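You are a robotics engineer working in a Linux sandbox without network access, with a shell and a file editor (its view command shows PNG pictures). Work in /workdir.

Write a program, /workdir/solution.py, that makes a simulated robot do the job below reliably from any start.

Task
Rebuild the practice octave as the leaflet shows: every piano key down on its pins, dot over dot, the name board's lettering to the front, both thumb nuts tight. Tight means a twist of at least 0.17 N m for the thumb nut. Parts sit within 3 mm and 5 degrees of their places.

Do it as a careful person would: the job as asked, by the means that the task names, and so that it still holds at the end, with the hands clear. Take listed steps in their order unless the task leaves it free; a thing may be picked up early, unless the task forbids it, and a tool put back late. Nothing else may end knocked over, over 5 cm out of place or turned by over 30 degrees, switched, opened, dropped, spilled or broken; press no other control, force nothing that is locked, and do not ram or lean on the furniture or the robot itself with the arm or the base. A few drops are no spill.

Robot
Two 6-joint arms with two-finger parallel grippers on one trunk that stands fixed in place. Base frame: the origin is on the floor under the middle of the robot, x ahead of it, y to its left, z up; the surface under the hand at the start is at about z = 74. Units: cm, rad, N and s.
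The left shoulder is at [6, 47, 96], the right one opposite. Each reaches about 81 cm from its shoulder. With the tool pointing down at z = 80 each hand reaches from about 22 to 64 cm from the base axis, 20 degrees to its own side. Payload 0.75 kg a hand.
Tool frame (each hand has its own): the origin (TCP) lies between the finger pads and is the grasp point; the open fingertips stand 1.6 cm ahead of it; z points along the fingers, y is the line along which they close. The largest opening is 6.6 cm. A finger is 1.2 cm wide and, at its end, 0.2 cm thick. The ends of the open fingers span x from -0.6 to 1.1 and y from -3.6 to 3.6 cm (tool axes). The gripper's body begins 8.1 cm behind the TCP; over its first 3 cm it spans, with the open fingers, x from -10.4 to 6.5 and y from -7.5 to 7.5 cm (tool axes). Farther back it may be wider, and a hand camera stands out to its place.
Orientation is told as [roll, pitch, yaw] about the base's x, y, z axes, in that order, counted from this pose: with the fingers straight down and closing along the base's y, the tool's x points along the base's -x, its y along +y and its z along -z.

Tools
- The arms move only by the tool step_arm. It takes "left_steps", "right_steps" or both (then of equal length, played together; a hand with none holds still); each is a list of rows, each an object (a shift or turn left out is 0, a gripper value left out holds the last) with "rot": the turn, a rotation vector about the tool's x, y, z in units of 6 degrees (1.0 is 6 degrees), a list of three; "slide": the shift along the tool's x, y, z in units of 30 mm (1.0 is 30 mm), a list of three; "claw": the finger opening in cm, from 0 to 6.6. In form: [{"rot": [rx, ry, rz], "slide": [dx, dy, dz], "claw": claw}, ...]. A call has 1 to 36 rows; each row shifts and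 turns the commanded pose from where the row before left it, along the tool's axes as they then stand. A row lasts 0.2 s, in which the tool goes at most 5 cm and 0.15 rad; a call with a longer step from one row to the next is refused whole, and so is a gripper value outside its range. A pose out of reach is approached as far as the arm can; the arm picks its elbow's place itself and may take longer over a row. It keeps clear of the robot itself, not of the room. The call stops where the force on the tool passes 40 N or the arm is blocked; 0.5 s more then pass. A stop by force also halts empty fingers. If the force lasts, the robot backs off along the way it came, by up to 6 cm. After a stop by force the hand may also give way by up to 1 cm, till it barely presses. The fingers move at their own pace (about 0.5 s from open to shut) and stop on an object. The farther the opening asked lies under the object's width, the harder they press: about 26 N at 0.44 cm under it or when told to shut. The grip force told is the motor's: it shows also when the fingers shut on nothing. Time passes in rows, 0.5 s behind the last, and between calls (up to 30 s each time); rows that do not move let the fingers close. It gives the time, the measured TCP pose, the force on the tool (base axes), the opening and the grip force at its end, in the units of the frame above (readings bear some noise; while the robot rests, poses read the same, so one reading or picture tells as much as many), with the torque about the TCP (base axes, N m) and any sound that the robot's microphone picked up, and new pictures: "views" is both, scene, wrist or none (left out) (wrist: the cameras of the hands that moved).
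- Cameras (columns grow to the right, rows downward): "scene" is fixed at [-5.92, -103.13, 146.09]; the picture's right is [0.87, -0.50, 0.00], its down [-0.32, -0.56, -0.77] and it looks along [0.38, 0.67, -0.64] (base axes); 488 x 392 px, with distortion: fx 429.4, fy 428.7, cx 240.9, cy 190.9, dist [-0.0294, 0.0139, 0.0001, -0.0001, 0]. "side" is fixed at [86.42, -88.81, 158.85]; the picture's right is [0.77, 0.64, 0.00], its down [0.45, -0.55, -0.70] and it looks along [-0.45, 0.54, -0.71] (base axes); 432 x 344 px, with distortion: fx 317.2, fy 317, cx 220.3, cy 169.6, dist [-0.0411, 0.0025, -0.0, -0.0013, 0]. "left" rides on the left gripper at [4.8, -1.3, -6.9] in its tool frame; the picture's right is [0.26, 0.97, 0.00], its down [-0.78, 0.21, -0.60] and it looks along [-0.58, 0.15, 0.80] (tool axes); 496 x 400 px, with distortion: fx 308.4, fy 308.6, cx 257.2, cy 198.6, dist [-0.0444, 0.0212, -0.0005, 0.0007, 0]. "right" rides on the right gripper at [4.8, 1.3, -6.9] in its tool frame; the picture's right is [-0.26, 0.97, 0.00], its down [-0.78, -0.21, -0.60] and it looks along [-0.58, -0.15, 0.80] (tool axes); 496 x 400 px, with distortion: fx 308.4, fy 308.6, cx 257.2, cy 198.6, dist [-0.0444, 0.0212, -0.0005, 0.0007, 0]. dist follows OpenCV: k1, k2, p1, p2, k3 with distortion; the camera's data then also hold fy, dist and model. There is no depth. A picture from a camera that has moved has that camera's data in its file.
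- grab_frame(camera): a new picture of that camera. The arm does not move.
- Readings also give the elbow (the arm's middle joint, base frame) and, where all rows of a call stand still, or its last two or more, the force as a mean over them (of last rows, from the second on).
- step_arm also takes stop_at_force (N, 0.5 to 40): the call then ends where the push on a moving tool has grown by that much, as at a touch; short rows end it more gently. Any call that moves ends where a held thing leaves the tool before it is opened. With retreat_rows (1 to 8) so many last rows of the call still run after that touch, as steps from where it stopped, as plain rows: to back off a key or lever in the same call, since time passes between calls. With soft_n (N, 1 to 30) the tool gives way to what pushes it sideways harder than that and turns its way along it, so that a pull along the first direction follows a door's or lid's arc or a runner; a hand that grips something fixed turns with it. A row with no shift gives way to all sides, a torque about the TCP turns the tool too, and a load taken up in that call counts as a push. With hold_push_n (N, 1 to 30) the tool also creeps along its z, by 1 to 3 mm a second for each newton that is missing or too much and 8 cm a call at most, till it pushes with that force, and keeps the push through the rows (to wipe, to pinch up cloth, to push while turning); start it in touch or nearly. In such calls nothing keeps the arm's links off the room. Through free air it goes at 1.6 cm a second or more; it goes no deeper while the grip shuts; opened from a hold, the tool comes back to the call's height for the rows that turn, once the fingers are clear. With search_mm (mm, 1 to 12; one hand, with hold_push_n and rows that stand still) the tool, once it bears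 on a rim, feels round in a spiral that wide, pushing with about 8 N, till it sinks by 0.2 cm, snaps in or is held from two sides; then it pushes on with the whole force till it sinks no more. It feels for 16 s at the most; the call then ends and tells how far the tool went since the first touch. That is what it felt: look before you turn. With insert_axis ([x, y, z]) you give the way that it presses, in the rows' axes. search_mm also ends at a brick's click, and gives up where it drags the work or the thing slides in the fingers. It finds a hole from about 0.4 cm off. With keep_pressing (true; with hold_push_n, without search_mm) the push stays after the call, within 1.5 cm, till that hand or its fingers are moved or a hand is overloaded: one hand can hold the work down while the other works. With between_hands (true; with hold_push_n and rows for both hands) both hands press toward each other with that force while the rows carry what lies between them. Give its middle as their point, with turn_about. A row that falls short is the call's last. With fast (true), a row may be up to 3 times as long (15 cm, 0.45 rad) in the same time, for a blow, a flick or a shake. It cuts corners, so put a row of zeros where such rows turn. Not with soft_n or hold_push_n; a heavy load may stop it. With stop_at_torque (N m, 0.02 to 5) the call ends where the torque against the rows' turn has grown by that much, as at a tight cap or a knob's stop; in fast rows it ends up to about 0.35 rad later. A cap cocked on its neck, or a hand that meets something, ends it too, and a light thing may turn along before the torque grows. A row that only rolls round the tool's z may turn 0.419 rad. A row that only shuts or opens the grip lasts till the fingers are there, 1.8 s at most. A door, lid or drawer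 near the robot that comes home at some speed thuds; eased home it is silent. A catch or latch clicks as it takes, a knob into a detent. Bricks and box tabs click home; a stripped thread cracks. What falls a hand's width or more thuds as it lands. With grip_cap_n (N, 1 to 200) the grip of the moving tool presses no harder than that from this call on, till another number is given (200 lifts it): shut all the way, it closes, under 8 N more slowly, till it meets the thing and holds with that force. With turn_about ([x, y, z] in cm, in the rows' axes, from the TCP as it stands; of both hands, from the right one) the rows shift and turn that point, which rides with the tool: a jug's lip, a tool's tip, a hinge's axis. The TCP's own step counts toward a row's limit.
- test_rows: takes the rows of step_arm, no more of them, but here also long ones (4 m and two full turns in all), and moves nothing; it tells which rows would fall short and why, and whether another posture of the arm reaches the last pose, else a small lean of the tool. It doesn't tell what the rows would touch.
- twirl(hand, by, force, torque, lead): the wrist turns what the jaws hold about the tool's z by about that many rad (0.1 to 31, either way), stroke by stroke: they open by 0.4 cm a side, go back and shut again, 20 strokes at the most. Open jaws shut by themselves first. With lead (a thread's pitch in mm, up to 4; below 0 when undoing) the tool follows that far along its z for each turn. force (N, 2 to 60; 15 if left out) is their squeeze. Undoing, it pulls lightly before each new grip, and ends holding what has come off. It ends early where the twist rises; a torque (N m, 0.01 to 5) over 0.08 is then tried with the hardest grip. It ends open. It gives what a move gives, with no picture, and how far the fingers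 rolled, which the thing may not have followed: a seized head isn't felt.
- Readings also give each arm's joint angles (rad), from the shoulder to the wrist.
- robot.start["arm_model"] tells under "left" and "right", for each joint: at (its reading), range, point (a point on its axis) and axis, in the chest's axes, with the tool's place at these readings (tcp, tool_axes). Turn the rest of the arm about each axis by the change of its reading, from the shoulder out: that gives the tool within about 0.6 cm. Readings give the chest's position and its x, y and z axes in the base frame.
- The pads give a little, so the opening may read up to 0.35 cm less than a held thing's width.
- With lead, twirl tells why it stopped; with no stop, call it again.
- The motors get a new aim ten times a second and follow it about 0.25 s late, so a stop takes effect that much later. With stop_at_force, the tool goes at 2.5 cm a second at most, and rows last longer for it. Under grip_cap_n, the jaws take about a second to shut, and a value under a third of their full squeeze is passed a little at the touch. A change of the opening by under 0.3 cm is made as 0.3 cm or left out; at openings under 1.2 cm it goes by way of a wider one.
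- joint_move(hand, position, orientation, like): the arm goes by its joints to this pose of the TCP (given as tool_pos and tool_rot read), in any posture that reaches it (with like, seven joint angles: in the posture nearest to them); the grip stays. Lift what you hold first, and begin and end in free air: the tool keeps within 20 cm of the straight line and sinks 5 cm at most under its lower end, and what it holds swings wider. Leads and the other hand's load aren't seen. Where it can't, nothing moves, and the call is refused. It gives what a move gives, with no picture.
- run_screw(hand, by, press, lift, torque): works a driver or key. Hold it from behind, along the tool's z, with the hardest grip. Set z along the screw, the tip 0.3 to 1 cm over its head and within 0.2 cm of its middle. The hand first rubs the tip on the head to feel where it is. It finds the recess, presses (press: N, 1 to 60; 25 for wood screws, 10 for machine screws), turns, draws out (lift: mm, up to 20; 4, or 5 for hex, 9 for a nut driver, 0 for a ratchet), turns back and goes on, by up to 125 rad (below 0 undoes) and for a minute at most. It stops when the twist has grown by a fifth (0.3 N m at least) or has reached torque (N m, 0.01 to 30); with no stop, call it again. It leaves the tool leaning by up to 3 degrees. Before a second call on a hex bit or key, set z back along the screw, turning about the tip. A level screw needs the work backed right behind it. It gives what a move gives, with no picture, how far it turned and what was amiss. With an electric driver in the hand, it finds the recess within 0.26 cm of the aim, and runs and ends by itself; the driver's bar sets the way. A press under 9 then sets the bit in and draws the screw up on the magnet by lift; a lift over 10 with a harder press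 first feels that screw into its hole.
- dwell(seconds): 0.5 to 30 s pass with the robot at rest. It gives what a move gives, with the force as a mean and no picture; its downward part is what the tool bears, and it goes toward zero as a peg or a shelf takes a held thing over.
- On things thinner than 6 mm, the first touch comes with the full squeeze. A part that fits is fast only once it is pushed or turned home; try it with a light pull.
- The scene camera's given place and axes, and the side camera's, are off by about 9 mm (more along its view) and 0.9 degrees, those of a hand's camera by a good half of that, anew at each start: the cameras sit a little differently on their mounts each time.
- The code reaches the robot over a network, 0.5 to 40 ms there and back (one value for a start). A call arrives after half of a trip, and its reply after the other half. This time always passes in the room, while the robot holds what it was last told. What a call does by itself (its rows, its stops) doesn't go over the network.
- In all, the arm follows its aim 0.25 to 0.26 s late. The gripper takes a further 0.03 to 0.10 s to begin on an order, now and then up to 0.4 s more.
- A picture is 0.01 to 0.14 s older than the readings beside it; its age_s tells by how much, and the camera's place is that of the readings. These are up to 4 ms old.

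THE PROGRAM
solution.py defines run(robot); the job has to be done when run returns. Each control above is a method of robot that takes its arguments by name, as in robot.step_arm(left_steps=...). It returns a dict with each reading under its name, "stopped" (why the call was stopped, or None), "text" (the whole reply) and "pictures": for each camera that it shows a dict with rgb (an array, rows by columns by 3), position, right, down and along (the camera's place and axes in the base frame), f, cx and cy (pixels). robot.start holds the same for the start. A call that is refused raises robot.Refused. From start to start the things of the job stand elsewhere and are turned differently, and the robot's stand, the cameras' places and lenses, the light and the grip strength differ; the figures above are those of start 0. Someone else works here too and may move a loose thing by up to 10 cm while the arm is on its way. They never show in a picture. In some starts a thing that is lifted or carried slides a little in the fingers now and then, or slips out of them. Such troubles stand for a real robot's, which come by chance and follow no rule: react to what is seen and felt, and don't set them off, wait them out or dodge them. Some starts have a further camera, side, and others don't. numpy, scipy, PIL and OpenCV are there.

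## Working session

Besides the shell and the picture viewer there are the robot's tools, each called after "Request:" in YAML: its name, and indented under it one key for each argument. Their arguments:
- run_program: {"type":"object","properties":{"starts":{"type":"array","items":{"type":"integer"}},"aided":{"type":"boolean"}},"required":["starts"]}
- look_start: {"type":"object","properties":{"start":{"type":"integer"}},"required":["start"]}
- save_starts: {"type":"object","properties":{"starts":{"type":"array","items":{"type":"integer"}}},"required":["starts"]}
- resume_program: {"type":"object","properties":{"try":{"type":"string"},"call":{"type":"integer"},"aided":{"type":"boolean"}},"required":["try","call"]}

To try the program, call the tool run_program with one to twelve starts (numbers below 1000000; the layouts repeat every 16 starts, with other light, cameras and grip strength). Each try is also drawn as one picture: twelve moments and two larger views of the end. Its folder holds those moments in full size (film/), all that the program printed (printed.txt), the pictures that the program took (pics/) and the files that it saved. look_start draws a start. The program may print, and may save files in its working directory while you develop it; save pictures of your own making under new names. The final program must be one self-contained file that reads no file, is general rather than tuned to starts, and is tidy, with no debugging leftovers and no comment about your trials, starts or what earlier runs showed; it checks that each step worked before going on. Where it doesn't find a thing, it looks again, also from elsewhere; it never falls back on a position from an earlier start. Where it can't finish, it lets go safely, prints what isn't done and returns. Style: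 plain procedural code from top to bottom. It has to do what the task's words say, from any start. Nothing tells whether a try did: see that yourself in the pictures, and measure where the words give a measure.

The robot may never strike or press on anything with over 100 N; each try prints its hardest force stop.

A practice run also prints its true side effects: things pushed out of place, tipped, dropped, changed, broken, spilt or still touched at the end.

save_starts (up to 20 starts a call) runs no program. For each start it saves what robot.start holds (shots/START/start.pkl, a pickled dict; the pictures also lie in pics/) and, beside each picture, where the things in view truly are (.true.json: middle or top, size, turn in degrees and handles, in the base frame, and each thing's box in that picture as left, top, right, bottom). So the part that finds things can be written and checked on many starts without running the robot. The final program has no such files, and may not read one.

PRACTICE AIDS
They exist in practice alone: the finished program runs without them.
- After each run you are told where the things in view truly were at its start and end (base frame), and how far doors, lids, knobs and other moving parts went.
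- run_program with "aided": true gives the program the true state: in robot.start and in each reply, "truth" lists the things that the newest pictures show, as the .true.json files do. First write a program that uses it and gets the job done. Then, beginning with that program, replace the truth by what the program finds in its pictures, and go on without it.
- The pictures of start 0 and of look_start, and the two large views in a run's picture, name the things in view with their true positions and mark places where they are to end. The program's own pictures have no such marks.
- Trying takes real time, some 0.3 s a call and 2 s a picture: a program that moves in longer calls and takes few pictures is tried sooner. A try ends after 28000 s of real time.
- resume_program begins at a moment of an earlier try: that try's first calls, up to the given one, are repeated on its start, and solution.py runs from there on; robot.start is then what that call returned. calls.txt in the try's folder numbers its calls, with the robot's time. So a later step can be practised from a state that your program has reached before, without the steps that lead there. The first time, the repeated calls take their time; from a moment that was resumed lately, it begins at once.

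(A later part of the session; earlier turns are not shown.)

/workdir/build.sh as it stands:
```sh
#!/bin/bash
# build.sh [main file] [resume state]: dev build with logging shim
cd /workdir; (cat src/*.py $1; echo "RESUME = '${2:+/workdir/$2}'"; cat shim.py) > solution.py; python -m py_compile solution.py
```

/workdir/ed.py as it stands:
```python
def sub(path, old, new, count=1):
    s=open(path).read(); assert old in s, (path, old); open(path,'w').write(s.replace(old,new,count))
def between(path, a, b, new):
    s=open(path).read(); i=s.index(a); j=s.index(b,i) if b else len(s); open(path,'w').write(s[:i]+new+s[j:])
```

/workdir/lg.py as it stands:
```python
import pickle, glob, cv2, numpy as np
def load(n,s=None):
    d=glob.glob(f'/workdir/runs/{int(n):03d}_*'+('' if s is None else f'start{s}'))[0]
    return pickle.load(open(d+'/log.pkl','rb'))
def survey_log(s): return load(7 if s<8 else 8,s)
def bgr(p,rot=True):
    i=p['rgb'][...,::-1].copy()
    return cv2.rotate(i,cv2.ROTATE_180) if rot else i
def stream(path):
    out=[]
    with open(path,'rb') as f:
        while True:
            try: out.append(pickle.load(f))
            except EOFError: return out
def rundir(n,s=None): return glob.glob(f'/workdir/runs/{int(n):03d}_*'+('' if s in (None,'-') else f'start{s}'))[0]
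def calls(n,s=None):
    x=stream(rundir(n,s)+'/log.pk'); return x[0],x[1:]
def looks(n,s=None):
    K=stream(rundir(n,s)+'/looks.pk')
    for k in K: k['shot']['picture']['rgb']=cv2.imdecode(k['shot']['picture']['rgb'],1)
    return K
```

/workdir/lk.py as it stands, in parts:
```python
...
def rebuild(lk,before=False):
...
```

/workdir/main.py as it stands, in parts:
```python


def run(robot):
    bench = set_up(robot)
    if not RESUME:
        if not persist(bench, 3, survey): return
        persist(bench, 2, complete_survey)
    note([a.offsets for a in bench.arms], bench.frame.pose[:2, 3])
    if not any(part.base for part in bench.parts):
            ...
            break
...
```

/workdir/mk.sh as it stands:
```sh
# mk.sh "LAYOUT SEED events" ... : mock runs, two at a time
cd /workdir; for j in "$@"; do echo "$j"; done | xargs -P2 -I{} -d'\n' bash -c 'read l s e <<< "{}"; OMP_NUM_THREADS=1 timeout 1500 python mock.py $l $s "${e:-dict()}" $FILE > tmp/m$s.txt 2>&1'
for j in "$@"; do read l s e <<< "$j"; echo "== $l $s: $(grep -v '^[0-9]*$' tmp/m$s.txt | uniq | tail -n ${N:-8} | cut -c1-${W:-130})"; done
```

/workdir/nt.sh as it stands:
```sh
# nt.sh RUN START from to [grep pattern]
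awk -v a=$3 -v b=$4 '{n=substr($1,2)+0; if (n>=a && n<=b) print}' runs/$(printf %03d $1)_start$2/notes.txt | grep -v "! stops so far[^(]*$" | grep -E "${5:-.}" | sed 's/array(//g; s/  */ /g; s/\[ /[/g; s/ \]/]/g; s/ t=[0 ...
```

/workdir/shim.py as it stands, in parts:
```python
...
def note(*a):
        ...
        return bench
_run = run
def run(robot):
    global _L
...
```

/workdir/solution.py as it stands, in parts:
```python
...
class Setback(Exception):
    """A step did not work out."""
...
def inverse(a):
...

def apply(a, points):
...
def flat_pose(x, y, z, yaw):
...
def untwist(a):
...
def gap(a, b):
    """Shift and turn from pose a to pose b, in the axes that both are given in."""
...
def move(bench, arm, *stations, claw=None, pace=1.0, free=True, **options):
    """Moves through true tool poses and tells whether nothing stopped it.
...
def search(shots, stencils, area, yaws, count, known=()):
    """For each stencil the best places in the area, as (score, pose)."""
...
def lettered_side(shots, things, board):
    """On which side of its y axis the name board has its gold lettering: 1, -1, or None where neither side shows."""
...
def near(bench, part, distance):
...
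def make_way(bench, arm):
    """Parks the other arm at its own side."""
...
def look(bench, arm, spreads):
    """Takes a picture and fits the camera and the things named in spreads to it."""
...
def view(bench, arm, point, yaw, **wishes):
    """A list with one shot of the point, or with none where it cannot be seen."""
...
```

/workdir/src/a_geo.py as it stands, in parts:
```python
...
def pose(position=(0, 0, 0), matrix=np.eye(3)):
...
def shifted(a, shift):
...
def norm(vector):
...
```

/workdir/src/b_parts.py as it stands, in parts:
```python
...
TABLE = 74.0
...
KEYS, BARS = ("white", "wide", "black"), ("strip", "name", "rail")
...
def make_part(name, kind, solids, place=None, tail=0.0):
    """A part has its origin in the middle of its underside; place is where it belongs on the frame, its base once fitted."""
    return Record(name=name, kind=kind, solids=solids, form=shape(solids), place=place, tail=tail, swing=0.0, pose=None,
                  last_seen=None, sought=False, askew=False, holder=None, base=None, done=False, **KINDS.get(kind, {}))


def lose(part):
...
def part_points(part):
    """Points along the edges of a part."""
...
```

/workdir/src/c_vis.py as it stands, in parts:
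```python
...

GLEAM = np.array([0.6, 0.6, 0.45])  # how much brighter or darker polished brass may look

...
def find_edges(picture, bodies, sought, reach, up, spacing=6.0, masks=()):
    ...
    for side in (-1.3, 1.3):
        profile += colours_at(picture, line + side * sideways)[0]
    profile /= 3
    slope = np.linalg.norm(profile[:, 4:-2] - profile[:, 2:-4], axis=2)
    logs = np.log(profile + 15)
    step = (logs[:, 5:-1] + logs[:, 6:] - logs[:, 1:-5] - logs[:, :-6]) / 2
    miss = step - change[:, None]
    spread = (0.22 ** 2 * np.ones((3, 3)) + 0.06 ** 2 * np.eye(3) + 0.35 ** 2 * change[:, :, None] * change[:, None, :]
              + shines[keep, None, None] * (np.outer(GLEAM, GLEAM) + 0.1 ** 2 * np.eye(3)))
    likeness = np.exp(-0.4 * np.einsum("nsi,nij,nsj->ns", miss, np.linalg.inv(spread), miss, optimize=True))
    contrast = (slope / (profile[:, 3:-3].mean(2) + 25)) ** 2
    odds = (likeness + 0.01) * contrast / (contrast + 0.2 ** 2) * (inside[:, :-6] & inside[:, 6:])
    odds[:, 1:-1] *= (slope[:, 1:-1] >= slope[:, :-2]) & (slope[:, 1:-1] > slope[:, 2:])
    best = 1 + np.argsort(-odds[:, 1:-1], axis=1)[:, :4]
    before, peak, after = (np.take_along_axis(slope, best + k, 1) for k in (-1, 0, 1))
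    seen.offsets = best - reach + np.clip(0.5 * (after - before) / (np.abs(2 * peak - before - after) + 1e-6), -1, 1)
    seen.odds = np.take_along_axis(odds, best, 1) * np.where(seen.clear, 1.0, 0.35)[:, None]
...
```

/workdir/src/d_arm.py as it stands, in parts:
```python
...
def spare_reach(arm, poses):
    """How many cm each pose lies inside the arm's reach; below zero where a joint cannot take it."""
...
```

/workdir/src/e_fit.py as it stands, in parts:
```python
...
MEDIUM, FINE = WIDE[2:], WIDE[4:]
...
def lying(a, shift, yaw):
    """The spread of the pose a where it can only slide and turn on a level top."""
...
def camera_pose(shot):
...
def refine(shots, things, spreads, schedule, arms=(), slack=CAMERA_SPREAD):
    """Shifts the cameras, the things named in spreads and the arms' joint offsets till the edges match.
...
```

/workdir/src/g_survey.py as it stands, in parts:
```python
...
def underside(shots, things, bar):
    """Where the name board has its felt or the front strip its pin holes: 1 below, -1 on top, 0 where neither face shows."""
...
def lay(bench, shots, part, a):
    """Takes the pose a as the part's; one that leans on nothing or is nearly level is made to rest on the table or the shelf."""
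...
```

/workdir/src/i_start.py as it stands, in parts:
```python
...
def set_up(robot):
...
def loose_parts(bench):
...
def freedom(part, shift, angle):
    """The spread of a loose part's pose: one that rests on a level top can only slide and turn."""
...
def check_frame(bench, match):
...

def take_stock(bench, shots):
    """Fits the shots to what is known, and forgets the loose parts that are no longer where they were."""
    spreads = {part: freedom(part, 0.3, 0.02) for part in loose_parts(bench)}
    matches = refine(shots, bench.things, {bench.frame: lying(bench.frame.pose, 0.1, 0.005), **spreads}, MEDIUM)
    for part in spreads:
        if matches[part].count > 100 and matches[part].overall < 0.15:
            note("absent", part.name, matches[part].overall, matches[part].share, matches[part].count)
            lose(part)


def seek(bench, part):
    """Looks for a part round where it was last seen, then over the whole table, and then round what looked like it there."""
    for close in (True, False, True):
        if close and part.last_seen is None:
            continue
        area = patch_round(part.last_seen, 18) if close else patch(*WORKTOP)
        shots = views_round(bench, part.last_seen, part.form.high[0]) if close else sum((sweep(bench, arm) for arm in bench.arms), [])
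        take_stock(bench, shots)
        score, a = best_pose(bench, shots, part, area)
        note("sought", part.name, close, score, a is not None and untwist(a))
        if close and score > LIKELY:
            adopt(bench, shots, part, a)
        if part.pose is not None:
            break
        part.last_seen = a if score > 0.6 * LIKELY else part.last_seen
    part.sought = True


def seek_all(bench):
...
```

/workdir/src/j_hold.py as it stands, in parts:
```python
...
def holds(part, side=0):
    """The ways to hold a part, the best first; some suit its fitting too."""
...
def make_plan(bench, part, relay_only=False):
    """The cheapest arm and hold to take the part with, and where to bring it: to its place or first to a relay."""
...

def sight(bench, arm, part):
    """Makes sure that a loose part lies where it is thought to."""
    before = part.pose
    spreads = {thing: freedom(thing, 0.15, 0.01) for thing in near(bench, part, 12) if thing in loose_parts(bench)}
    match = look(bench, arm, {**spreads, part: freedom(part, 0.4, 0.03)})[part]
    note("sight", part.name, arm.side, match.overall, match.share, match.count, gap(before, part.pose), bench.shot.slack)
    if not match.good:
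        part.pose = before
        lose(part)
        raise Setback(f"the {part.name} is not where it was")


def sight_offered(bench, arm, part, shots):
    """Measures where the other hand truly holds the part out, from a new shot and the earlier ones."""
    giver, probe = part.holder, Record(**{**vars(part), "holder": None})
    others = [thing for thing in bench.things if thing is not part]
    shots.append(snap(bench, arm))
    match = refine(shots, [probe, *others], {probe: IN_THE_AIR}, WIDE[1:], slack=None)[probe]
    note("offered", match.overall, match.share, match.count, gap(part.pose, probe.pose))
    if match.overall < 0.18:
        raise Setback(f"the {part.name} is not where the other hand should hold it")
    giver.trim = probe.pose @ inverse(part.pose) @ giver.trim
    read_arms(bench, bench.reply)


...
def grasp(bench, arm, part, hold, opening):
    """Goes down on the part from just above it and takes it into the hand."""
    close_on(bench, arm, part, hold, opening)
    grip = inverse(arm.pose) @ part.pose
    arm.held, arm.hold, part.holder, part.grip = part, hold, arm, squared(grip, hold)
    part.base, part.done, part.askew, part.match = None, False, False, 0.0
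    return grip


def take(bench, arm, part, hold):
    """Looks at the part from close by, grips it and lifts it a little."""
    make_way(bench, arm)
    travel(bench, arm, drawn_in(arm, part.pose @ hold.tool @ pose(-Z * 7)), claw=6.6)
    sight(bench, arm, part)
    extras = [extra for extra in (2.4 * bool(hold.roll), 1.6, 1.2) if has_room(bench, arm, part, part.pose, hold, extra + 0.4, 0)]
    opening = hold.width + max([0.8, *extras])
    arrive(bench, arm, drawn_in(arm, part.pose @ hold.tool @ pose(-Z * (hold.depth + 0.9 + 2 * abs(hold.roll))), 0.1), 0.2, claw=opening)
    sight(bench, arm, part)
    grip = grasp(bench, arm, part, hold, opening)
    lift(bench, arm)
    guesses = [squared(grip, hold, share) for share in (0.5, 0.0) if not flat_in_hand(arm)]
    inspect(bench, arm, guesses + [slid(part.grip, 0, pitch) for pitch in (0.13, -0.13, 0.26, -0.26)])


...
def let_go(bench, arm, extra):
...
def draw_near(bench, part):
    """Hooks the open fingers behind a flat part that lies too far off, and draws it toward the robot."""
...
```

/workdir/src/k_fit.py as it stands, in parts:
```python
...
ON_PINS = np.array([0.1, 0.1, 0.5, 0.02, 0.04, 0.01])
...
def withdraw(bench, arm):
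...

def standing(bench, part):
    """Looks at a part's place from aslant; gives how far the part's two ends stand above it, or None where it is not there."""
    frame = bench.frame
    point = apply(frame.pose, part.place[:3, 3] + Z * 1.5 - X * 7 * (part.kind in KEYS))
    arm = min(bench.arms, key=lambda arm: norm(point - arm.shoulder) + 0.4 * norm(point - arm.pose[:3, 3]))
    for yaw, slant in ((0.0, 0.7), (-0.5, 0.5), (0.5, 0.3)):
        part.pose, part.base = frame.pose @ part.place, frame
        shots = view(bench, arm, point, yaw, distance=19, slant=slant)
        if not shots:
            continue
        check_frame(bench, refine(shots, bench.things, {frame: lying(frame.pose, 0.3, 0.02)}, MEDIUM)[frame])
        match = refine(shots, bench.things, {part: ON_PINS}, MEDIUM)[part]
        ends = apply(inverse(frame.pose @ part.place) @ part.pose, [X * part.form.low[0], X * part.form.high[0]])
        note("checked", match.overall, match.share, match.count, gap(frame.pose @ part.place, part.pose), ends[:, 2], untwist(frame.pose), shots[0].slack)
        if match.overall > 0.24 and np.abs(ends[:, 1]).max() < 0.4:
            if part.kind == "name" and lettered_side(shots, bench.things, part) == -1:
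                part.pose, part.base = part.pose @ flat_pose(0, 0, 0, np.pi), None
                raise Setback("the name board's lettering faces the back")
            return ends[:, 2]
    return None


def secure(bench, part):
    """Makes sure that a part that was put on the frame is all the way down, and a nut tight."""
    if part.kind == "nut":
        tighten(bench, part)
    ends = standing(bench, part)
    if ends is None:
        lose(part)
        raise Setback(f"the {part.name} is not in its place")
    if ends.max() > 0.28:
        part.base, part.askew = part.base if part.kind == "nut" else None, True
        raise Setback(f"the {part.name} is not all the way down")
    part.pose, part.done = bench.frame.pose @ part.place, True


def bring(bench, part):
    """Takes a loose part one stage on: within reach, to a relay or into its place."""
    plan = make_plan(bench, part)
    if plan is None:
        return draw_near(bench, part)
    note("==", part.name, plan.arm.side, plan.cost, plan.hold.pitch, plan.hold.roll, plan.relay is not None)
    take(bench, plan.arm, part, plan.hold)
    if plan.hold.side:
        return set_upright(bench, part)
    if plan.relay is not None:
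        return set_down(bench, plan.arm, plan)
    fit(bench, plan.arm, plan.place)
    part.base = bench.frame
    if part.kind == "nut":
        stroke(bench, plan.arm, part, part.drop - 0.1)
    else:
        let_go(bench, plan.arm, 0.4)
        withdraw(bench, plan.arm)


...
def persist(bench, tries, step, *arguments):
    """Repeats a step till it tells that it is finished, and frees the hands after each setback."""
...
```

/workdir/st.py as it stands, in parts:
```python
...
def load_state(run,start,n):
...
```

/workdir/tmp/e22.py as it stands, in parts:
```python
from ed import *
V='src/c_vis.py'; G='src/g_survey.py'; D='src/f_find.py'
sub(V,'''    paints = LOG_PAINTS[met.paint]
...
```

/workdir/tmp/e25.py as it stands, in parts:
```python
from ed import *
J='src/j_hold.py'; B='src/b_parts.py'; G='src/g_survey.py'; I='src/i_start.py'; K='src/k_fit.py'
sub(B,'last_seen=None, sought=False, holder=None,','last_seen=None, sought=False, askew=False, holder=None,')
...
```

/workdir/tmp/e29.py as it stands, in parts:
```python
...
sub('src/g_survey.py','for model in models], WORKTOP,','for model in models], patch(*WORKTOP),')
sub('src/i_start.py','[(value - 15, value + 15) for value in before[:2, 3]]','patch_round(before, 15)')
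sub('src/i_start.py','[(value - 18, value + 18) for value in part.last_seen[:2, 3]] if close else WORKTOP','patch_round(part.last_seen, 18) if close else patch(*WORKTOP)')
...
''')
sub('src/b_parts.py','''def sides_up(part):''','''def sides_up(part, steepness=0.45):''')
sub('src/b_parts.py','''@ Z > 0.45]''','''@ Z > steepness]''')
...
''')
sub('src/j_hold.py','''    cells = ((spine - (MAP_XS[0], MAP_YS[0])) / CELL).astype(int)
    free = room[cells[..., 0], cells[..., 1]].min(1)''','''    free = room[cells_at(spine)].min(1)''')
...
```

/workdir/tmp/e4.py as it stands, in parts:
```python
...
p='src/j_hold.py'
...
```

View /workdir/tmp/a.png

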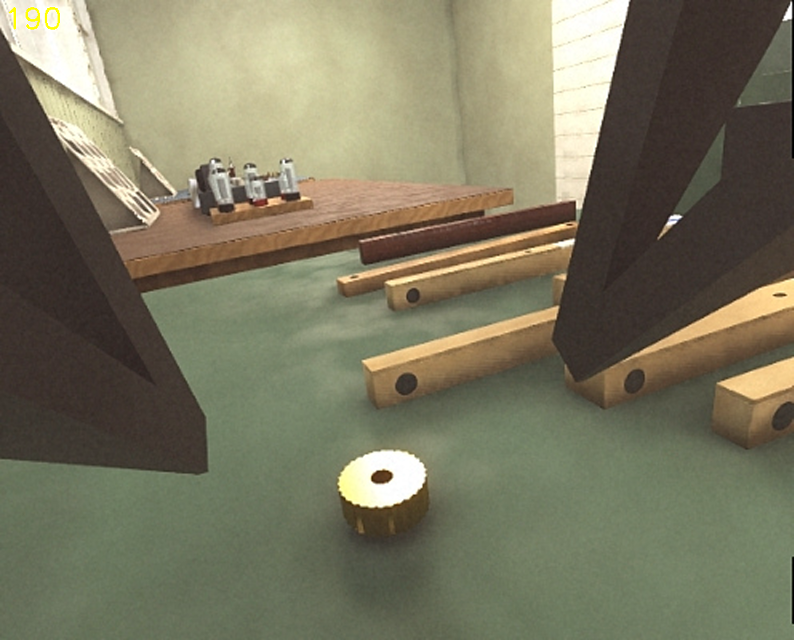

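```bash
cd /workdir && cat > tmp/t8.py <<'EOF'
from lk import *
import lg, re, dev
def score(run,start,n,off=0):
    k=KS[n]; shot,things=rebuild(k,True)
    idx=[i for i in k['spreads'] if things[i].kind=='nut'] or [i for i,t in enumerate(things) if t.kind=='nut']
    nuts=[things[i] for i in idx]
    for t,d in zip(things,k['things']):
        if t.kind=='nut' and t.pose is None: t.pose=d['pose']
    nut=min((t for t in nuts if t.pose is not None),key=lambda t:norm(t.pose[:3,3]-camera_pose(shot)[:3,3]))
    if off: nut.pose=shifted(nut.pose,(off,off*.5,0))
    m=refine([shot],things,{nut:lying(nut.pose,.4,.03)},MEDIUM)[nut]; return round(m.overall,2)
for run,start in ((21,50),(21,53),(19,34),(19,38)):
    KS={k['n']:k for k in lg.looks(run,start)}
    ns=[int(m) for m in re.findall(r'\[(\d+) t=\d+\] (?:sight thumb nut|nut) ',open(lg.rundir(run,start)+'/notes.txt').read())][:12]
    print(start,[score(run,start,n) for n in ns],[score(run,start,n,2.5) for n in ns])
EOF
python - < tmp/t8.py
cat > tmp/e31.py <<'EOF'
from ed import *
sub('src/c_vis.py','''GLEAM = np.array([0.6, 0.6, 0.45])  # how much brighter or darker polished brass may look''','''GLEAM = np.array([[0.55, 0.55, 0.35], [0.25, 0.3, 0.55], *0.1 * np.eye(3)])  # how the colour of polished brass may vary''')
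sub('src/c_vis.py','''(np.outer(GLEAM, GLEAM) + 0.1 ** 2 * np.eye(3)))''','''(GLEAM.T @ GLEAM))''')
EOF
python - < tmp/e31.py; python - < tmp/t8.py
```

```text
50 [np.float64(0.15)] [np.float64(0.05)]
53 [np.float64(0.37), np.float64(0.0)] [np.float64(0.01), np.float64(0.01)]
34 [np.float64(0.56), np.float64(0.53), np.float64(0.52), np.float64(0.54), np.float64(0.61), np.float64(0.59), np.float64(0.6), np.float64(0.58), np.float64(0.55), np.float64(0.54), np.float64(0.58), np.float64(0.52)] [np.float64(0.03), np.float64(0.02), np.float64(0.03), np.float64(0.04), np.float64(0.04), np.float64(0.04), np.float64(0.05), np.float64(0.05), np.float64(0.05), np.float64(0.04), np.float64(0.03), np.float64(0.03)]
38 [np.float64(0.57), np.float64(0.54), np.float64(0.55), np.float64(0.52), np.float64(0.56), np.float64(0.57), np.float64(0.55), np.float64(0.53), np.float64(0.48), np.float64(0.52), np.float64(0.55), np.float64(0.54)] [np.float64(0.02), np.float64(0.04), np.float64(0.05), np.float64(0.04), np.float64(0.04), np.float64(0.04), np.float64(0.03), np.float64(0.05), np.float64(0.06), np.float64(0.04), np.float64(0.04), np.float64(0.03)]
50 [np.float64(0.36)] [np.float64(0.07)]
53 [np.float64(0.37), np.float64(0.01)] [np.float64(0.02), np.float64(0.02)]
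34 [np.float64(0.57), np.float64(0.55), np.float64(0.54), np.float64(0.56), np.float64(0.63), np.float64(0.6), np.float64(0.62), np.float64(0.61), np.float64(0.58), np.float64(0.56), np.float64(0.59), np.float64(0.53)] [np.float64(0.05), np.float64(0.03), np.float64(0.05), np.float64(0.06), np.float64(0.06), np.float64(0.05), np.float64(0.05), np.float64(0.06), np.float64(0.07), np.float64(0.06), np.float64(0.03), np.float64(0.04)]
38 [np.float64(0.58), np.float64(0.56), np.float64(0.56), np.float64(0.53), np.float64(0.57), np.float64(0.59), np.float64(0.56), np.float64(0.54), np.float64(0.51), np.float64(0.53), np.float64(0.56), np.float64(0.56)] [np.float64(0.04), np.float64(0.04), np.float64(0.08), np.float64(0.05), np.float64(0.06), np.float64(0.06), np.float64(0.07), np.float64(0.06), np.float64(0.08), np.float64(0.05), np.float64(0.06), np.float64(0.05)]
```

```bash
cd /workdir && grep -h -c "" runs/019_*/notes.txt | tr '\n' ' '; grep "SETBACK" runs/019_*/notes.txt runs/020_*/notes.txt | sed 's/runs.//; s/.notes.txt//' | cut -c1-110; cat tr.py
```

```text
66 164 445 369 422 362 421 441 019_start32:[136 t=285] SETBACK the orange key is not in its place
019_start32:[171 t=348] SETBACK the orange key is not in sight
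019_start32:[207 t=421] SETBACK the orange key is not in sight
019_start32:[243 t=492] SETBACK the orange key is not in sight
019_start32:[279 t=564] SETBACK the orange key is not in sight
019_start32:[315 t=634] SETBACK the orange key is not in sight
019_start33:[233 t=423] SETBACK the purple key is not where it was
019_start33:[298 t=549] SETBACK the pink key slipped out of the hand
019_start33:[334 t=615] SETBACK the pink key is not in sight
019_start33:[370 t=686] SETBACK the pink key is not in sight
019_start33:[406 t=757] SETBACK the pink key is not in sight
019_start33:[442 t=829] SETBACK the pink key is not in sight
019_start33:[478 t=900] SETBACK the pink key is not in sight
019_start33:[514 t=972] SETBACK the pink key is not in sight
019_start34:[167 t=322] SETBACK the teal key is not where it was
019_start34:[287 t=536] SETBACK the pink key slipped out of the hand
019_start35:[83 t=175] SETBACK the orange key is not where it was
019_start35:[166 t=317] SETBACK the green key has slid in the hand
019_start35:[638 t=1186] SETBACK the name board has slid in the hand
019_start35:[639 t=1189] SETBACK there is no free way for the hand
019_start35:[639 t=1189] SETBACK there is no free way for the hand
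019_start35:[639 t=1189] SETBACK there is no free way for the hand
019_start35:[639 t=1189] SETBACK there is no free way for the hand
019_start35:[639 t=1189] SETBACK there is no free way for the hand
019_start36:[357 t=656] SETBACK the black key slipped out of the hand
019_start36:[585 t=1104] SETBACK the name board has slid in the hand
019_start36:[625 t=1193] SETBACK the name board has slid in the hand
019_start36:[638 t=1222] SETBACK the name board is not where it was
019_start36:[685 t=1377] SETBACK the name board has slid in the hand
019_start36:[720 t=1477] SETBACK the name board has slid in the hand
019_start36:[731 t=1498] SETBACK the name board is not where it was
019_start37:[280 t=516] SETBACK the pink key is not where it was
019_start37:[418 t=788] SETBACK the black key slipped out of the hand
019_start37:[510 t=957] SETBACK there is no free way for the hand
019_start37:[631 t=1176] SETBACK the hand met something
019_start37:[638 t=1186] SETBACK the hand met something
019_start37:[643 t=1193] SETBACK the hand met something
019_start37:[650 t=1202] SETBACK the hand met something
019_start37:[657 t=1212] SETBACK the hand met something
019_start37:[663 t=1220] SETBACK the hand met something
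019_start37:[669 t=1229] SETBACK the hand met something
019_start38:[448 t=820] SETBACK there is no free way for the hand
019_start39:[522 t=994] SETBACK the front strip has slid in the hand
020_start40:[61 t=144] SETBACK the name board is not where it was
020_start41:[109 t=247] SETBACK the name board is not where it was
020_start41:[147 t=324] SETBACK the name board is not where it was
020_start41:[184 t=395] SETBACK the name board is not in sight
020_start41:[220 t=474] SETBACK the name board is not in sight
020_start44:[74 t=165] SETBACK the orange key is not in sight
020_start44:[110 t=234] SETBACK the orange key is not in sight
020_start46:[114 t=276] SETBACK the name board has slid in the hand
020_start46:[216 t=489] SETBACK the name board slipped out of the hand
020_start46:[252 t=566] SETBACK the name board is not in sight
020_start46:[288 t=656] SETBACK the name board is not in sight
020_start46:[299 t=694] SETBACK the hands cannot get at the name board
# tr.py RUN START from to name : true places of one named thing where they jump
import sys
from lg import *
s,L=calls(sys.argv[1],sys.argv[2]); last=None
for e in L:
    found=[o for o in e['r'].get('truth') or [] if sys.argv[5] in o['name']]
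    if found and int(sys.argv[3])<=e['n']<=int(sys.argv[4]):
        now=np.array([[*o['centre'],o['yaw'],o['tilt']] for o in found])
        new=now if last is None else [p for p in now if np.abs((last-p)*[1,1,1,.3,.3]).max(1).min()>0.5]
        for p in new: print(e['n'],p)
        last=now
```

```bash
cd /workdir && for x in "33 purple 200 240" "34 teal 140 175" "35 orange 60 90" "37 pink 250 290"; do set -- $x; echo "== $x"; python tr.py 19 $1 0 $4 $2 | tail -n 3; W=150 ./nt.sh 19 $1 $(($4-14)) $4 "sight|SETB|==" | tail -n 4; done; W=170 ./nt.sh 19 37 600 640
```

```text
== 33 purple 200 240
1 [ 36.6  11.8  74.9 -87.    0. ]
232 [ 39.7  16.1  74.9 -83.    0. ]
233 [ 40.2  17.   74.9 -83.    0. ]
[230] == purple key left 1.54 0 0 True
[233] sight purple key left 0.02 0.02 148.0 [0.019 -0.013 -0. 0. 0. 0.002] [-0.077 -0.091 0.078 -0. -0.002 0.]
[233] SETBACK the purple key is not where it was
== 34 teal 140 175
1 [ 39.2  26.7  74.9 -87.    0. ]
166 [ 44.3  29.1  74.9 -85.    0. ]
[162] == teal key left 1.49 0 0 True
[165] sight teal key left 0.55 0.55 152.0 [0.157 -0.012 -0. 0. 0. 0.011] [-0.097 -0.016 -0.009 -0. -0.001 0.002]
[167] sight teal key left 0.01 0.01 194.0 [-0.011 -0.001 0. -0. 0. 0.004] [-0.066 -0.005 -0.041 0. -0.003 -0.]
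[167] SETBACK the teal key is not where it was
== 35 orange 60 90
1 [ 41.6  16.7  74.9 -90.    0. ]
82 [ 33.4  16.   74.9 -91.    0. ]
[78] == orange key left 1.65 0 0 True
[81] sight orange key left 0.73 0.63 146.0 [0.032 -0.021 -0. 0. 0. -0.004] [-0.022 -0.026 -0.059 -0. -0.003 -0.]
[83] sight orange key left 0.01 0.01 187.0 [0.037 -0.052 0. -0. -0. -0.001] [-0.011 -0.025 0.001 0. -0.002 -0.001]
[83] SETBACK the orange key is not where it was
== 37 pink 250 290
1 [ 37.5 -40.7  74.9 -90.    0. ]
278 [ 41.2 -34.5  74.9 -81.    0. ]
[277] sight pink key right 0.72 0.74 152.0 [0.027 0.035 0. -0. 0. 0.004] [0.054 -0.106 0.152 0.001 0.003 -0.001]
[280] sight pink key right 0.0 0.0 201.0 [0.003 0.025 -0. 0. -0. -0.001] [0.153 -0.056 0.137 0.003 0.003 -0.001]
[280] SETBACK the pink key is not where it was
[600] inspect 0.42 0.0 99.0 0.38 777.0 [-0. 0. -0.014 0. 0. 0.] [-0.059 0.03 0.059 0.002 0.001 -0.001]
[601] helper 0.42 0.16 94.0 0.6 891.0 [-0.208 0.008 -0.017 0.001 -0.004 0.] [0.042 0.138 -0. 0.001 0.006 0.001]
[605] hover [-0.029 0.153 1.795 0.004 0.001 0.001] -1.1
[606] down [-0.014 -0.102 1.027 -0.001 0.003 0.002] [-2.0, 2.3, -0.2]
[607] down [-0.095 -0.229 0.19 -0.003 0.002 -0.001] [4.0, -14.4, -0.9]
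[608] inspect 0.42 0.0 101.0 0.25 678.0 [0. 0.001 0.024 0. 0.004 -0.] [-0.122 0.191 -0.414 -0.002 -0.005 0.006]
[609] helper 0.26 0.25 91.0 0.54 968.0 [0.118 0.019 -0.124 -0.001 -0.02 -0.004] [0.003 0.134 0.037 0. 0.007 0.001]
[609] threaded [0.024 -0.013 0.484 0.018 -0.001 -0.015] [3.9, -15.8, -0.8]
[614] checked 0.0 0.0 0.0 [0. 0. 0. 0. 0. 0.] [-0. 0.] [23.804 -15.914 74. 0. -0. -0.011] [0.119 0.306 -0.177 0.005 0.005 0.007]
[616] checked 0.51 0.0 181.0 [0.038 -0. -0.169 -0.002 0.014 -0.001] [-0.138 -0.2] [23.848 -15.958 74. 0. -0. -0.01] [0.106 0.182 -0.202 0.005 0.003 -0.003]
[616] checkpoint
[616] == name board left 5.04 0 -0.45 True
[619] sight name board left 0.54 0.56 155.0 [0.104 0.102 -0. -0. 0. 0.002] [-0.054 0.056 -0.138 -0.001 -0.001 0.]
[622] sight name board left 0.5 0.48 178.0 [0.128 0.136 -0. 0. 0. 0.] [-0.078 0.08 -0.19 -0.001 -0.003 -0.001]
[625] gripped 0.89 [-0.089 0.192 -0.253 0.004 0.007 -0.002]
[627] GUESSES 7 0.1 0.57
[627] inspect 0.63 0.0 87.0 0.0 0.0 [-0. 0.256 0.106 0.216 -0.012 0.003] [0. 0. 0. 0. 0. 0.]
[629] inspect 0.49 0.0 87.0 0.23 114.0 [0. 0.004 -0.078 -0. -0.003 -0.001] [-0.045 0.088 -0.072 0.001 0. -0.003]
[631] SETBACK the hand met something
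[631] checkpoint
[634] inspect 0.45 0.0 87.0 0.23 114.0 [0. 0.01 -0.096 -0.001 -0.004 -0.003] [-0.023 0.086 -0.068 0. 0. -0.003]
[638] SETBACK the hand met something
[638] checkpoint
```

```bash
cd /workdir && cat > tmp/t9.py <<'EOF'
from lk import *
import lg, re, dev
out=[]
for run,start in ((19,34),(19,38),(19,39),(19,37)):
    KS={k['n']:k for k in lg.looks(run,start)}
    ns=[int(m) for m in re.findall(r'\[(\d+) t=\d+\] sight ',open(lg.rundir(run,start)+'/notes.txt').read())]
    for n in ns:
        if n not in KS: continue
        shot,things=rebuild(KS[n]); loose=[t for t in things[2:] if t.pose is not None and t.base is None and t.holder is None]
        if not loose: continue
        M=refine([shot],things,{t:lying(t.pose,.15,.01) for t in loose},MEDIUM)
        for t in loose:
            if M[t].count>40: out.append((round(M[t].overall,2),round(M[t].count),t.name,start,n,round(norm(t.pose[:3,3]-camera_pose(shot)[:3,3]))))
    del KS
out.sort(); print(len(out)); print(*[(float(o[0]),*o[1:]) for o in out[:30]],sep='\n')
EOF
python - < tmp/t9.py
```

```text
621
(0.26, 169, 'front strip', 37, 573, 16)
(0.3, 145, 'name board', 39, 571, 17)
(0.32, 49, 'name board', 38, 369, 31)
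(0.32, 146, 'red key', 39, 58, 16)
(0.32, 209, 'front strip', 37, 575, 11)
(0.34, 56, 'cheek block', 37, 503, 22)
(0.34, 142, 'name board', 34, 602, 18)
(0.34, 210, 'front strip', 39, 537, 12)
(0.35, 68, 'name board', 34, 557, 25)
(0.35, 111, 'name board', 38, 538, 17)
(0.36, 53, 'purple key', 39, 143, 13)
(0.36, 100, 'cheek block', 37, 500, 25)
(0.37, 82, 'name board', 39, 513, 12)
(0.37, 180, 'name board', 34, 621, 13)
(0.38, 40, 'teal key', 34, 85, 16)
(0.38, 65, 'thumb nut', 39, 475, 18)
(0.39, 101, 'black key', 38, 98, 37)
(0.39, 150, 'red key', 37, 57, 16)
(0.39, 173, 'front strip', 38, 508, 18)
(0.39, 188, 'front strip', 34, 575, 12)
(0.39, 194, 'yellow key', 38, 122, 10)
(0.39, 197, 'red key', 34, 61, 10)
(0.4, 77, 'thumb nut', 38, 486, 18)
(0.41, 41, 'purple key', 39, 179, 19)
(0.41, 66, 'black key', 34, 200, 12)
(0.41, 84, 'cheek block', 34, 520, 18)
(0.41, 146, 'teal key', 38, 185, 16)
(0.41, 147, 'black key', 39, 335, 16)
(0.42, 45, 'purple key', 37, 191, 20)
(0.42, 55, 'thumb nut', 38, 581, 19)
```

```bash
cd /workdir && cat > tmp/e32.py <<'EOF'
from ed import *
between('src/j_hold.py','def sight(bench','def sight_offered','''def sight(bench, arm, part):
    """Makes sure that a loose part and those round it lie where they are thought to."""
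    spreads = {thing: freedom(thing, 0.15, 0.01) for thing in near(bench, part, 12) if thing in loose_parts(bench)}
    spreads[part] = freedom(part, 0.4, 0.03)
    before = {thing: thing.pose for thing in spreads}
    matches = look(bench, arm, spreads)
    note("sight", part.name, arm.side, matches[part].overall, matches[part].share, matches[part].count, gap(before[part], part.pose), bench.shot.slack)
    for thing in reversed(spreads):
        if absent(matches[thing]) or (thing is part and not matches[part].good):
            thing.pose = before[thing]
            if not thing.unmoved:
                lose(thing)
                raise Setback(f"the {thing.name} is not where it was")


''')
sub('src/i_start.py','''def take_stock(''','''def absent(match):
    return match.count > 70 and match.overall < 0.14


def take_stock(''')
sub('src/i_start.py','''if matches[part].count > 100 and matches[part].overall < 0.15:''','''if absent(matches[part]):''')
sub('src/i_start.py','''    """Looks for a part round where it was last seen, then over the whole table, and then round what looked like it there."""
''','''    """Looks for a part round where it was last seen, then over the whole table, and then round what looked like it there."""
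    before = part.last_seen
''')
sub('src/i_start.py','''    part.sought = True
''','''    part.sought = True
    part.unmoved = before is not None and part.pose is not None and np.abs(apply(part.pose - before, part_points(part))).max() < 0.5
''')
sub('src/b_parts.py','''last_seen=None, sought=False, askew''','''last_seen=None, sought=False, unmoved=False, askew''')
sub('src/j_hold.py','''    part.base, part.done, part.askew, part.match = None, False, False, 0.0''','''    part.base, part.done, part.askew, part.unmoved, part.match = None, False, False, False, 0.0''')
sub('src/j_hold.py','''    """Looks at the part from close by, grips it and lifts it a little."""
    make_way(bench, arm)
''','''    """Looks at the part from close by, grips it and lifts it a little."""
    make_way(bench, arm)
''')
between('src/k_fit.py','def standing(','def secure(','''def ends_off(bench, part):
    """How far the part's two ends lie off their places."""
    ends = np.outer((part.form.low[0], part.form.high[0]), X)
    return apply(inverse(bench.frame.pose @ part.place) @ part.pose, ends) - ends


def standing(bench, part):
    """Looks at a part's place from aslant; gives how far the part stands above it, or None where it is not there."""
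    frame = bench.frame
    point = apply(frame.pose, part.place[:3, 3] + Z * 1.5 - X * 7 * (part.kind in KEYS))
    arm = min(bench.arms, key=lambda arm: norm(point - arm.shoulder) + 0.4 * norm(point - arm.pose[:3, 3]))
    for yaw, slant in ((0.0, 0.7), (-0.5, 0.5), (0.5, 0.3)):
        part.pose, part.base = frame.pose @ part.place, frame
        shots = view(bench, arm, point, yaw, distance=19, slant=slant)
        if not shots:
            continue
        check_frame(bench, refine(shots, bench.things, {frame: lying(frame.pose, 0.3, 0.02)}, MEDIUM)[frame])
        match = refine(shots, bench.things, {part: ON_PINS}, MEDIUM)[part]
        ends = ends_off(bench, part)
        note("checked", match.overall, match.share, match.count, gap(frame.pose @ part.place, part.pose), ends[:, 2], untwist(frame.pose), shots[0].slack)
        if match.overall > 0.24 and np.abs(ends[:, 1]).max() < 0.4:
            if part.kind == "name" and lettered_side(shots, bench.things, part) == -1:
                part.pose, part.base = part.pose @ flat_pose(0, 0, 0, np.pi), None
                raise Setback("the name board's lettering faces the back")
            return ends[:, 2].max()
    return None


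''')
sub('src/k_fit.py','''    ends = standing(bench, part)
    if ends is None:''','''    height = standing(bench, part)
    if height is None:''')
sub('src/k_fit.py','''    if ends.max() > 0.28:''','''    if height > 0.28:''')
between('src/k_fit.py','def bring(bench','''    if plan.hold.side:''','''def bring(bench, part):
    """Takes a loose part one stage on: within reach, upright, to a relay or into its place."""
    if any(other.base and other.pose[2, 3] > part.pose[2, 3] + 1 for other in near(bench, part, -0.2)):
        raise Setback(f"the {part.name} lies under fitted parts")
    plan = make_plan(bench, part)
    if plan is None:
        return draw_near(bench, part)
    note("==", part.name, plan.arm.side, plan.cost, plan.hold.pitch, plan.hold.roll, plan.relay is not None)
    try:
        take(bench, plan.arm, part, plan.hold)
    except Setback:
        plan.hold.cost += 0.5 * (part.pose is not None or part.unmoved)
        raise
''')
sub('src/k_fit.py','''near(bench, part, -0.2)''','''near(bench, part, 0)''')
open('src/k_fit.py','a').write('''

def review(bench):
    """Looks the whole octave over with both hands; what does not look right counts as not done."""
    frame, shots = bench.frame, []
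    for arm, (x, yaw) in itertools.product(bench.arms, ((3, 0.0), (15, -0.7))):
        shots += view(bench, arm, apply(frame.pose, (x, 5 * arm.sign, 4)), yaw * arm.sign, distance=22, slant=0.6)
    check_frame(bench, refine(shots, bench.things, {frame: lying(frame.pose, 0.3, 0.02)}, MEDIUM)[frame])
    for part in bench.parts:
        match = refine(shots, bench.things, {part: ON_PINS}, MEDIUM[1:], slack=None)[part]
        note("review", part.name, match.overall, match.count, ends_off(bench, part).ravel())
        part.done = not absent(match) and ends_off(bench, part)[:, 1:].max() < 0.3
        part.pose = frame.pose @ part.place
    return True


def assemble(bench):
    """Fits the parts that are not done, in the leaflet's order; stops at the first that will not go."""
    return all(part.done or persist(bench, 8, advance, part) for part in bench.parts)


def park(bench):
    for arm in bench.arms:
        make_way(bench, arm)
    return True


def put_down(bench):
    """Lowers what a hand still holds till it rests on whatever is under it, and lets it go."""
    for arm in bench.arms:
        if arm.held:
            drop = apply(arm.held.pose, part_points(arm.held))[:, 2].min() - TABLE
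            move(bench, arm, shifted(arm.pose, -Z * drop), pace=0.15, free=False, stop_at_force=10)
            let_go(bench, arm, 1.2)
            withdraw(bench, arm)
    return True


def run(robot):
    bench = set_up(robot)
    if persist(bench, 3, survey):
        persist(bench, 2, complete_survey)
        persist(bench, 3, bring_frame_near)
        if assemble(bench) and persist(bench, 2, review):
            assemble(bench)
    if not persist(bench, 3, park):
        bench.upset = False
        persist(bench, 1, put_down)
    left = [part.name for part in bench.parts if not part.done]
    print(f"Not done: {', '.join(left)}." if left else "The octave is rebuilt and both thumb nuts are tight.")
''')
sub('shim.py','''_run = run
''','''    survey = complete_survey = lambda bench: True
    _near = bring_frame_near
    bring_frame_near = lambda bench: any(p.base for p in bench.parts) or _near(bench)
_run = run
''')
EOF
python - < tmp/e32.py; mv main.py tmp/main_old.py; : > main.py
cat > final.py <<'EOF'
# final.py : writes the clean, self-contained program (src/*.py without the logging lines) to the given path
import glob, re, sys
lines = ''.join(open(f).read() for f in sorted(glob.glob('/workdir/src/*.py'))).split('\n')
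open(sys.argv[1], 'w').write('\n'.join(l for l in lines if not re.search(r'\b(note|checkpoint)\(', l)))
EOF
python final.py tmp/clean.py; python -m py_compile tmp/clean.py; python chk.py tmp/clean.py; ./build.sh main.py; python chk.py solution.py | grep -v _L; wc tmp/clean.py; awk 'length>140' tmp/clean.py | wc -l;  awk 'length>120' tmp/clean.py | wc -l
```

```text
unused []
unused ['_os', '_refine']
  2376  15490 118157 tmp/clean.py
2
81
```

```bash
cd /workdir && cat > tmp/e33.py <<'EOF'
from ed import *
sub('src/k_fit.py','''        plan.hold.cost += 0.5 * (part.pose is not None or part.unmoved)
''','''        plan.hold.cost += 0.4  # so that another hold is tried next
''')
EOF
python - < tmp/e33.py; ./build.sh main.py; time N=12 bash mk.sh "3 1 dict(fitted=12,drop={1:4,6:3})" "9 2 dict(fitted=15,drop={1:1,4:1},spin=3)"; grep -h review runs/900_start1/notes.txt | cut -c1-140
```

```text
== 3 1:    <mock 49> DROP black key [ 41.798 -20.239  81.445]
   <mock 49> black key fell [-0.165  0.143 -1.9   -1.023 -0.116  0.022] up [ 0.087 -0.853  0.514]
Setback: the black key slipped out of the hand.
   <mock 142> DROP cheek block [ 43.775 -26.224  85.019]
   <mock 142> cheek block fell [-1.407  0.363 -7.346  0.651 -0.115  0.463] up [ 0.608 -0.049  0.793]
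Setback: the cheek block slipped out of the hand.
Setback: the cheek block is not where it was.
   <mock 267> hit frame 3.79 -0.22
   <mock 269> hit frame 3.43 -0.22
   <mock 270> hit frame 2.47 -0.22
The octave is rebuilt and both thumb nuts are tight.
mock: placed 20 nuts [np.float64(0.0), np.float64(0.0)] calls 478 real 211
== 9 2:    <mock 45> DROP front strip [56.282 19.274 78.988]
   <mock 45> front strip fell [-0.609  0.173 -4.438 -0.183 -1.562 -0.183] up [-0.  1.  0.]
Setback: the front strip slipped out of the hand.
   <mock 105> DROP front strip [36.002  2.986 78.995]
   <mock 105> front strip fell [-0.224 -0.311 -4.445 -1.562 -0.219  0.224] up [-0.  1.  0.]
Setback: the front strip slipped out of the hand.
   <mock 218> hit frame 3.82 -0.2
   <mock 220> hit frame 3.42 -0.23
   <mock 221> hit frame 2.46 -0.23
Setback: the hands cannot get at the place of the thumb nut.
Not done: thumb nut, thumb nut.
mock: placed 18 nuts [None, None] calls 254 real 94
[477 t=1079] review red key 0.82 331.0 [-0.005 -0.013  0.009 -0.005 -0.011  0.022]
[477 t=1079] review orange key 0.8 345.0 [ 0.001 -0.011 -0.     0.001 -0.036  0.012]
[477 t=1079] review yellow key 0.74 359.0 [ 0.013  0.008 -0.013  0.013  0.007  0.022]
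[477 t=1079] review green key 0.75 443.0 [-0.005 -0.023  0.014 -0.005 -0.003  0.028]
[477 t=1079] review teal key 0.79 520.0 [0.001 0.02  0.004 0.001 0.02  0.024]
[477 t=1079] review blue key 0.8 350.0 [ 0.008 -0.007 -0.004  0.008  0.011  0.018]
[477 t=1079] review purple key 0.76 351.0 [ 0.012 -0.005 -0.015  0.012  0.07   0.018]
[477 t=1079] review pink key 0.79 402.0 [ 0.023 -0.021 -0.019  0.023  0.015  0.02 ]
[477 t=1079] review black key 0.73 130.0 [ 0.001 -0.002 -0.007  0.001 -0.018 -0.011]
[477 t=1079] review black key 0.66 240.0 [-0.003 -0.033 -0.    -0.003 -0.025  0.032]
[477 t=1079] review black key 0.65 363.0 [-0.019 -0.052 -0.099 -0.02  -0.035  0.03 ]
[477 t=1079] review black key 0.56 342.0 [-0.011 -0.016 -0.069 -0.011 -0.047  0.013]
[477 t=1079] review black key 0.72 216.0 [ 0.001 -0.029 -0.025  0.001 -0.001 -0.012]
[477 t=1079] review cheek block 0.82 119.0 [-0.001  0.018 -0.006 -0.001  0.016  0.006]
[477 t=1079] review cheek block 0.82 116.0 [-0.022  0.021  0.04  -0.022  0.017  0.063]
[477 t=1079] review front strip 0.86 397.0 [-0.001 -0.028 -0.    -0.001 -0.024  0.005]
[477 t=1079] review name board 0.83 393.0 [-0.012  0.014 -0.011 -0.012 -0.001 -0.017]
[477 t=1079] review rail 0.84 356.0 [-0.005  0.015  0.017 -0.005 -0.013 -0.016]
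[477 t=1079] review thumb nut 0.79 108.0 [0.    0.003 0.013 0.    0.003 0.003]
[477 t=1079] review thumb nut 0.79 87.0 [ 0.002 -0.018  0.011  0.002 -0.018  0.005]
real	3m32.059s
user	4m35.835s
sys	0m13.722s
```

```bash
cd /workdir && W=170 ./nt.sh 900 2 0 50 | head; W=170 ./nt.sh 900 2 225 260 | tail -n 24; cat > tmp/t10.py <<'EOF'
from st import *
b=load_state(900,2,int(sorted(glob.glob('/workdir/runs/900_start2/state_*'),key=lambda f:int(f.split('_')[-1][:-4]))[-2].split('_')[-1][:-4]))
print(b.frame.pose[:3,3],b.home[:3,3])
for p in b.parts[-2:]:
    for arm in b.arms:
        print(arm.side,[round(float(spare_reach(arm,shifted(b.frame.pose@p.place,Z*h)@holds(p)[0].tool)[0]),2) for h in (0.55,1.95)])
EOF
python - < tmp/t10.py
```

```text
[0] checkpoint
[38] checkpoint
[38] checkpoint
[38] frame shift [-1.5 -2. 0.] None None
[38] SETBACK the hands cannot get at the frame
[38] checkpoint
[38] frame shift [-1.5 -2. 0.] None None
[38] SETBACK the hands cannot get at the frame
[38] checkpoint
[38] frame shift [-1.5 -2. 0.] None None
[245] down [0.015 -0.014 1.602 0. -0. -0.001] [0. 0. 0.]
[246] down [0.02 -0.009 0.152 0.001 -0. -0.001] [0. 0. 0.]
[247] inspect 0.68 0.62 136.0 0.86 757.0 [0.002 -0. 0.002 0.001 -0. 0.] [-0.005 0.024 -0.003 -0.001 0. -0.]
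[248] helper 0.76 0.49 94.0 0.83 411.0 [0.004 0.001 0.005 -0. 0.001 0.001] [0.029 0.003 0.012 0.001 0.001 0.]
[248] threaded [0.018 -0.011 0.166 0. 0.001 0.] [0. 0. 0.]
[253] checked 0.83 0.76 169.0 [-0.011 0.001 0.014 0. 0. 0.] [0.01 0.018] [26.532 -14.967 74. -0. -0. 0.005] [0.002 0. -0.001 0. -0. -0.]
[253] checkpoint
[253] SETBACK the hands cannot get at the place of the thumb nut
[253] checkpoint
[253] SETBACK the hands cannot get at the place of the thumb nut
[253] checkpoint
[253] SETBACK the hands cannot get at the place of the thumb nut
[253] checkpoint
[253] SETBACK the hands cannot get at the place of the thumb nut
[253] checkpoint
[253] SETBACK the hands cannot get at the place of the thumb nut
[253] checkpoint
[253] SETBACK the hands cannot get at the place of the thumb nut
[253] checkpoint
[253] SETBACK the hands cannot get at the place of the thumb nut
[253] checkpoint
[253] SETBACK the hands cannot get at the place of the thumb nut
[253] checkpoint
[254] cpu 89.54
[ 26.53  -14.959  74.   ] [ 26.534 -14.977  74.   ]
right [0.33, 0.14]
left [-5.79, -5.96]
right [13.1, 12.86]
left [-23.54, -23.67]
```

```bash
cd /workdir && time N=14 bash mk.sh "13 3 dict(drop={5:1,14:3})" "8 4 dict(drop={8:2,20:4},slide={3:(2,0.5,0.15)})"
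```

```text
== 13 3:    <mock 147> DROP green key [40.39  11.282 78.98 ]
   <mock 147> green key fell [-0.09  -0.076 -4.98  -0.    -0.001  0.034] up [-0.  0.  1.]
Setback: the green key slipped out of the hand.
   <mock 331> DROP black key [43.462 18.243 84.626]
   <mock 331> black key fell [ 0.036 -8.565 -8.768 -2.12   0.033  0.148] up [-0.037 -0.853 -0.52 ]
Setback: the black key slipped out of the hand.
   <mock 607> hit frame 3.81 -0.22
   <mock 609> hit frame 3.43 -0.23
   <mock 610> hit frame 2.47 -0.23
The octave is rebuilt and both thumb nuts are tight.
mock: placed 20 nuts [np.float64(0.0), np.float64(0.0)] calls 859 real 262
== 8 4:    <mock 101> SLIDE orange key
   <mock 209> DROP blue key [ 34.667 -61.587  78.988]
   <mock 209> blue key fell [ 0.036  0.097 -4.988  0.    -0.001  0.084] up [0. 0. 1.]
Setback: the blue key slipped out of the hand.
   <mock 442> DROP black key [ 40.539 -22.287  81.436]
   <mock 442> black key fell [ 0.079  0.132 -1.898 -0.984 -0.122  0.019] up [ 0.096 -0.831  0.547]
Setback: the black key slipped out of the hand.
   <mock 609> hit frame 3.78 -0.21
   <mock 611> hit frame 3.41 -0.21
   <mock 612> hit frame 2.45 -0.21
The octave is rebuilt and both thumb nuts are tight.
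mock: placed 20 nuts [np.float64(0.0), np.float64(0.0)] calls 819 real 255
real	4m24.027s
user	7m35.530s
sys	0m22.835s
```

```bash
cd /workdir
rm -rf tmp/src_022; cp -r src tmp/src_022; ./build.sh main.py; df -h /workdir | tail -1
```

```text
/dev/vda        252G  5.8G   76G   8% /
```

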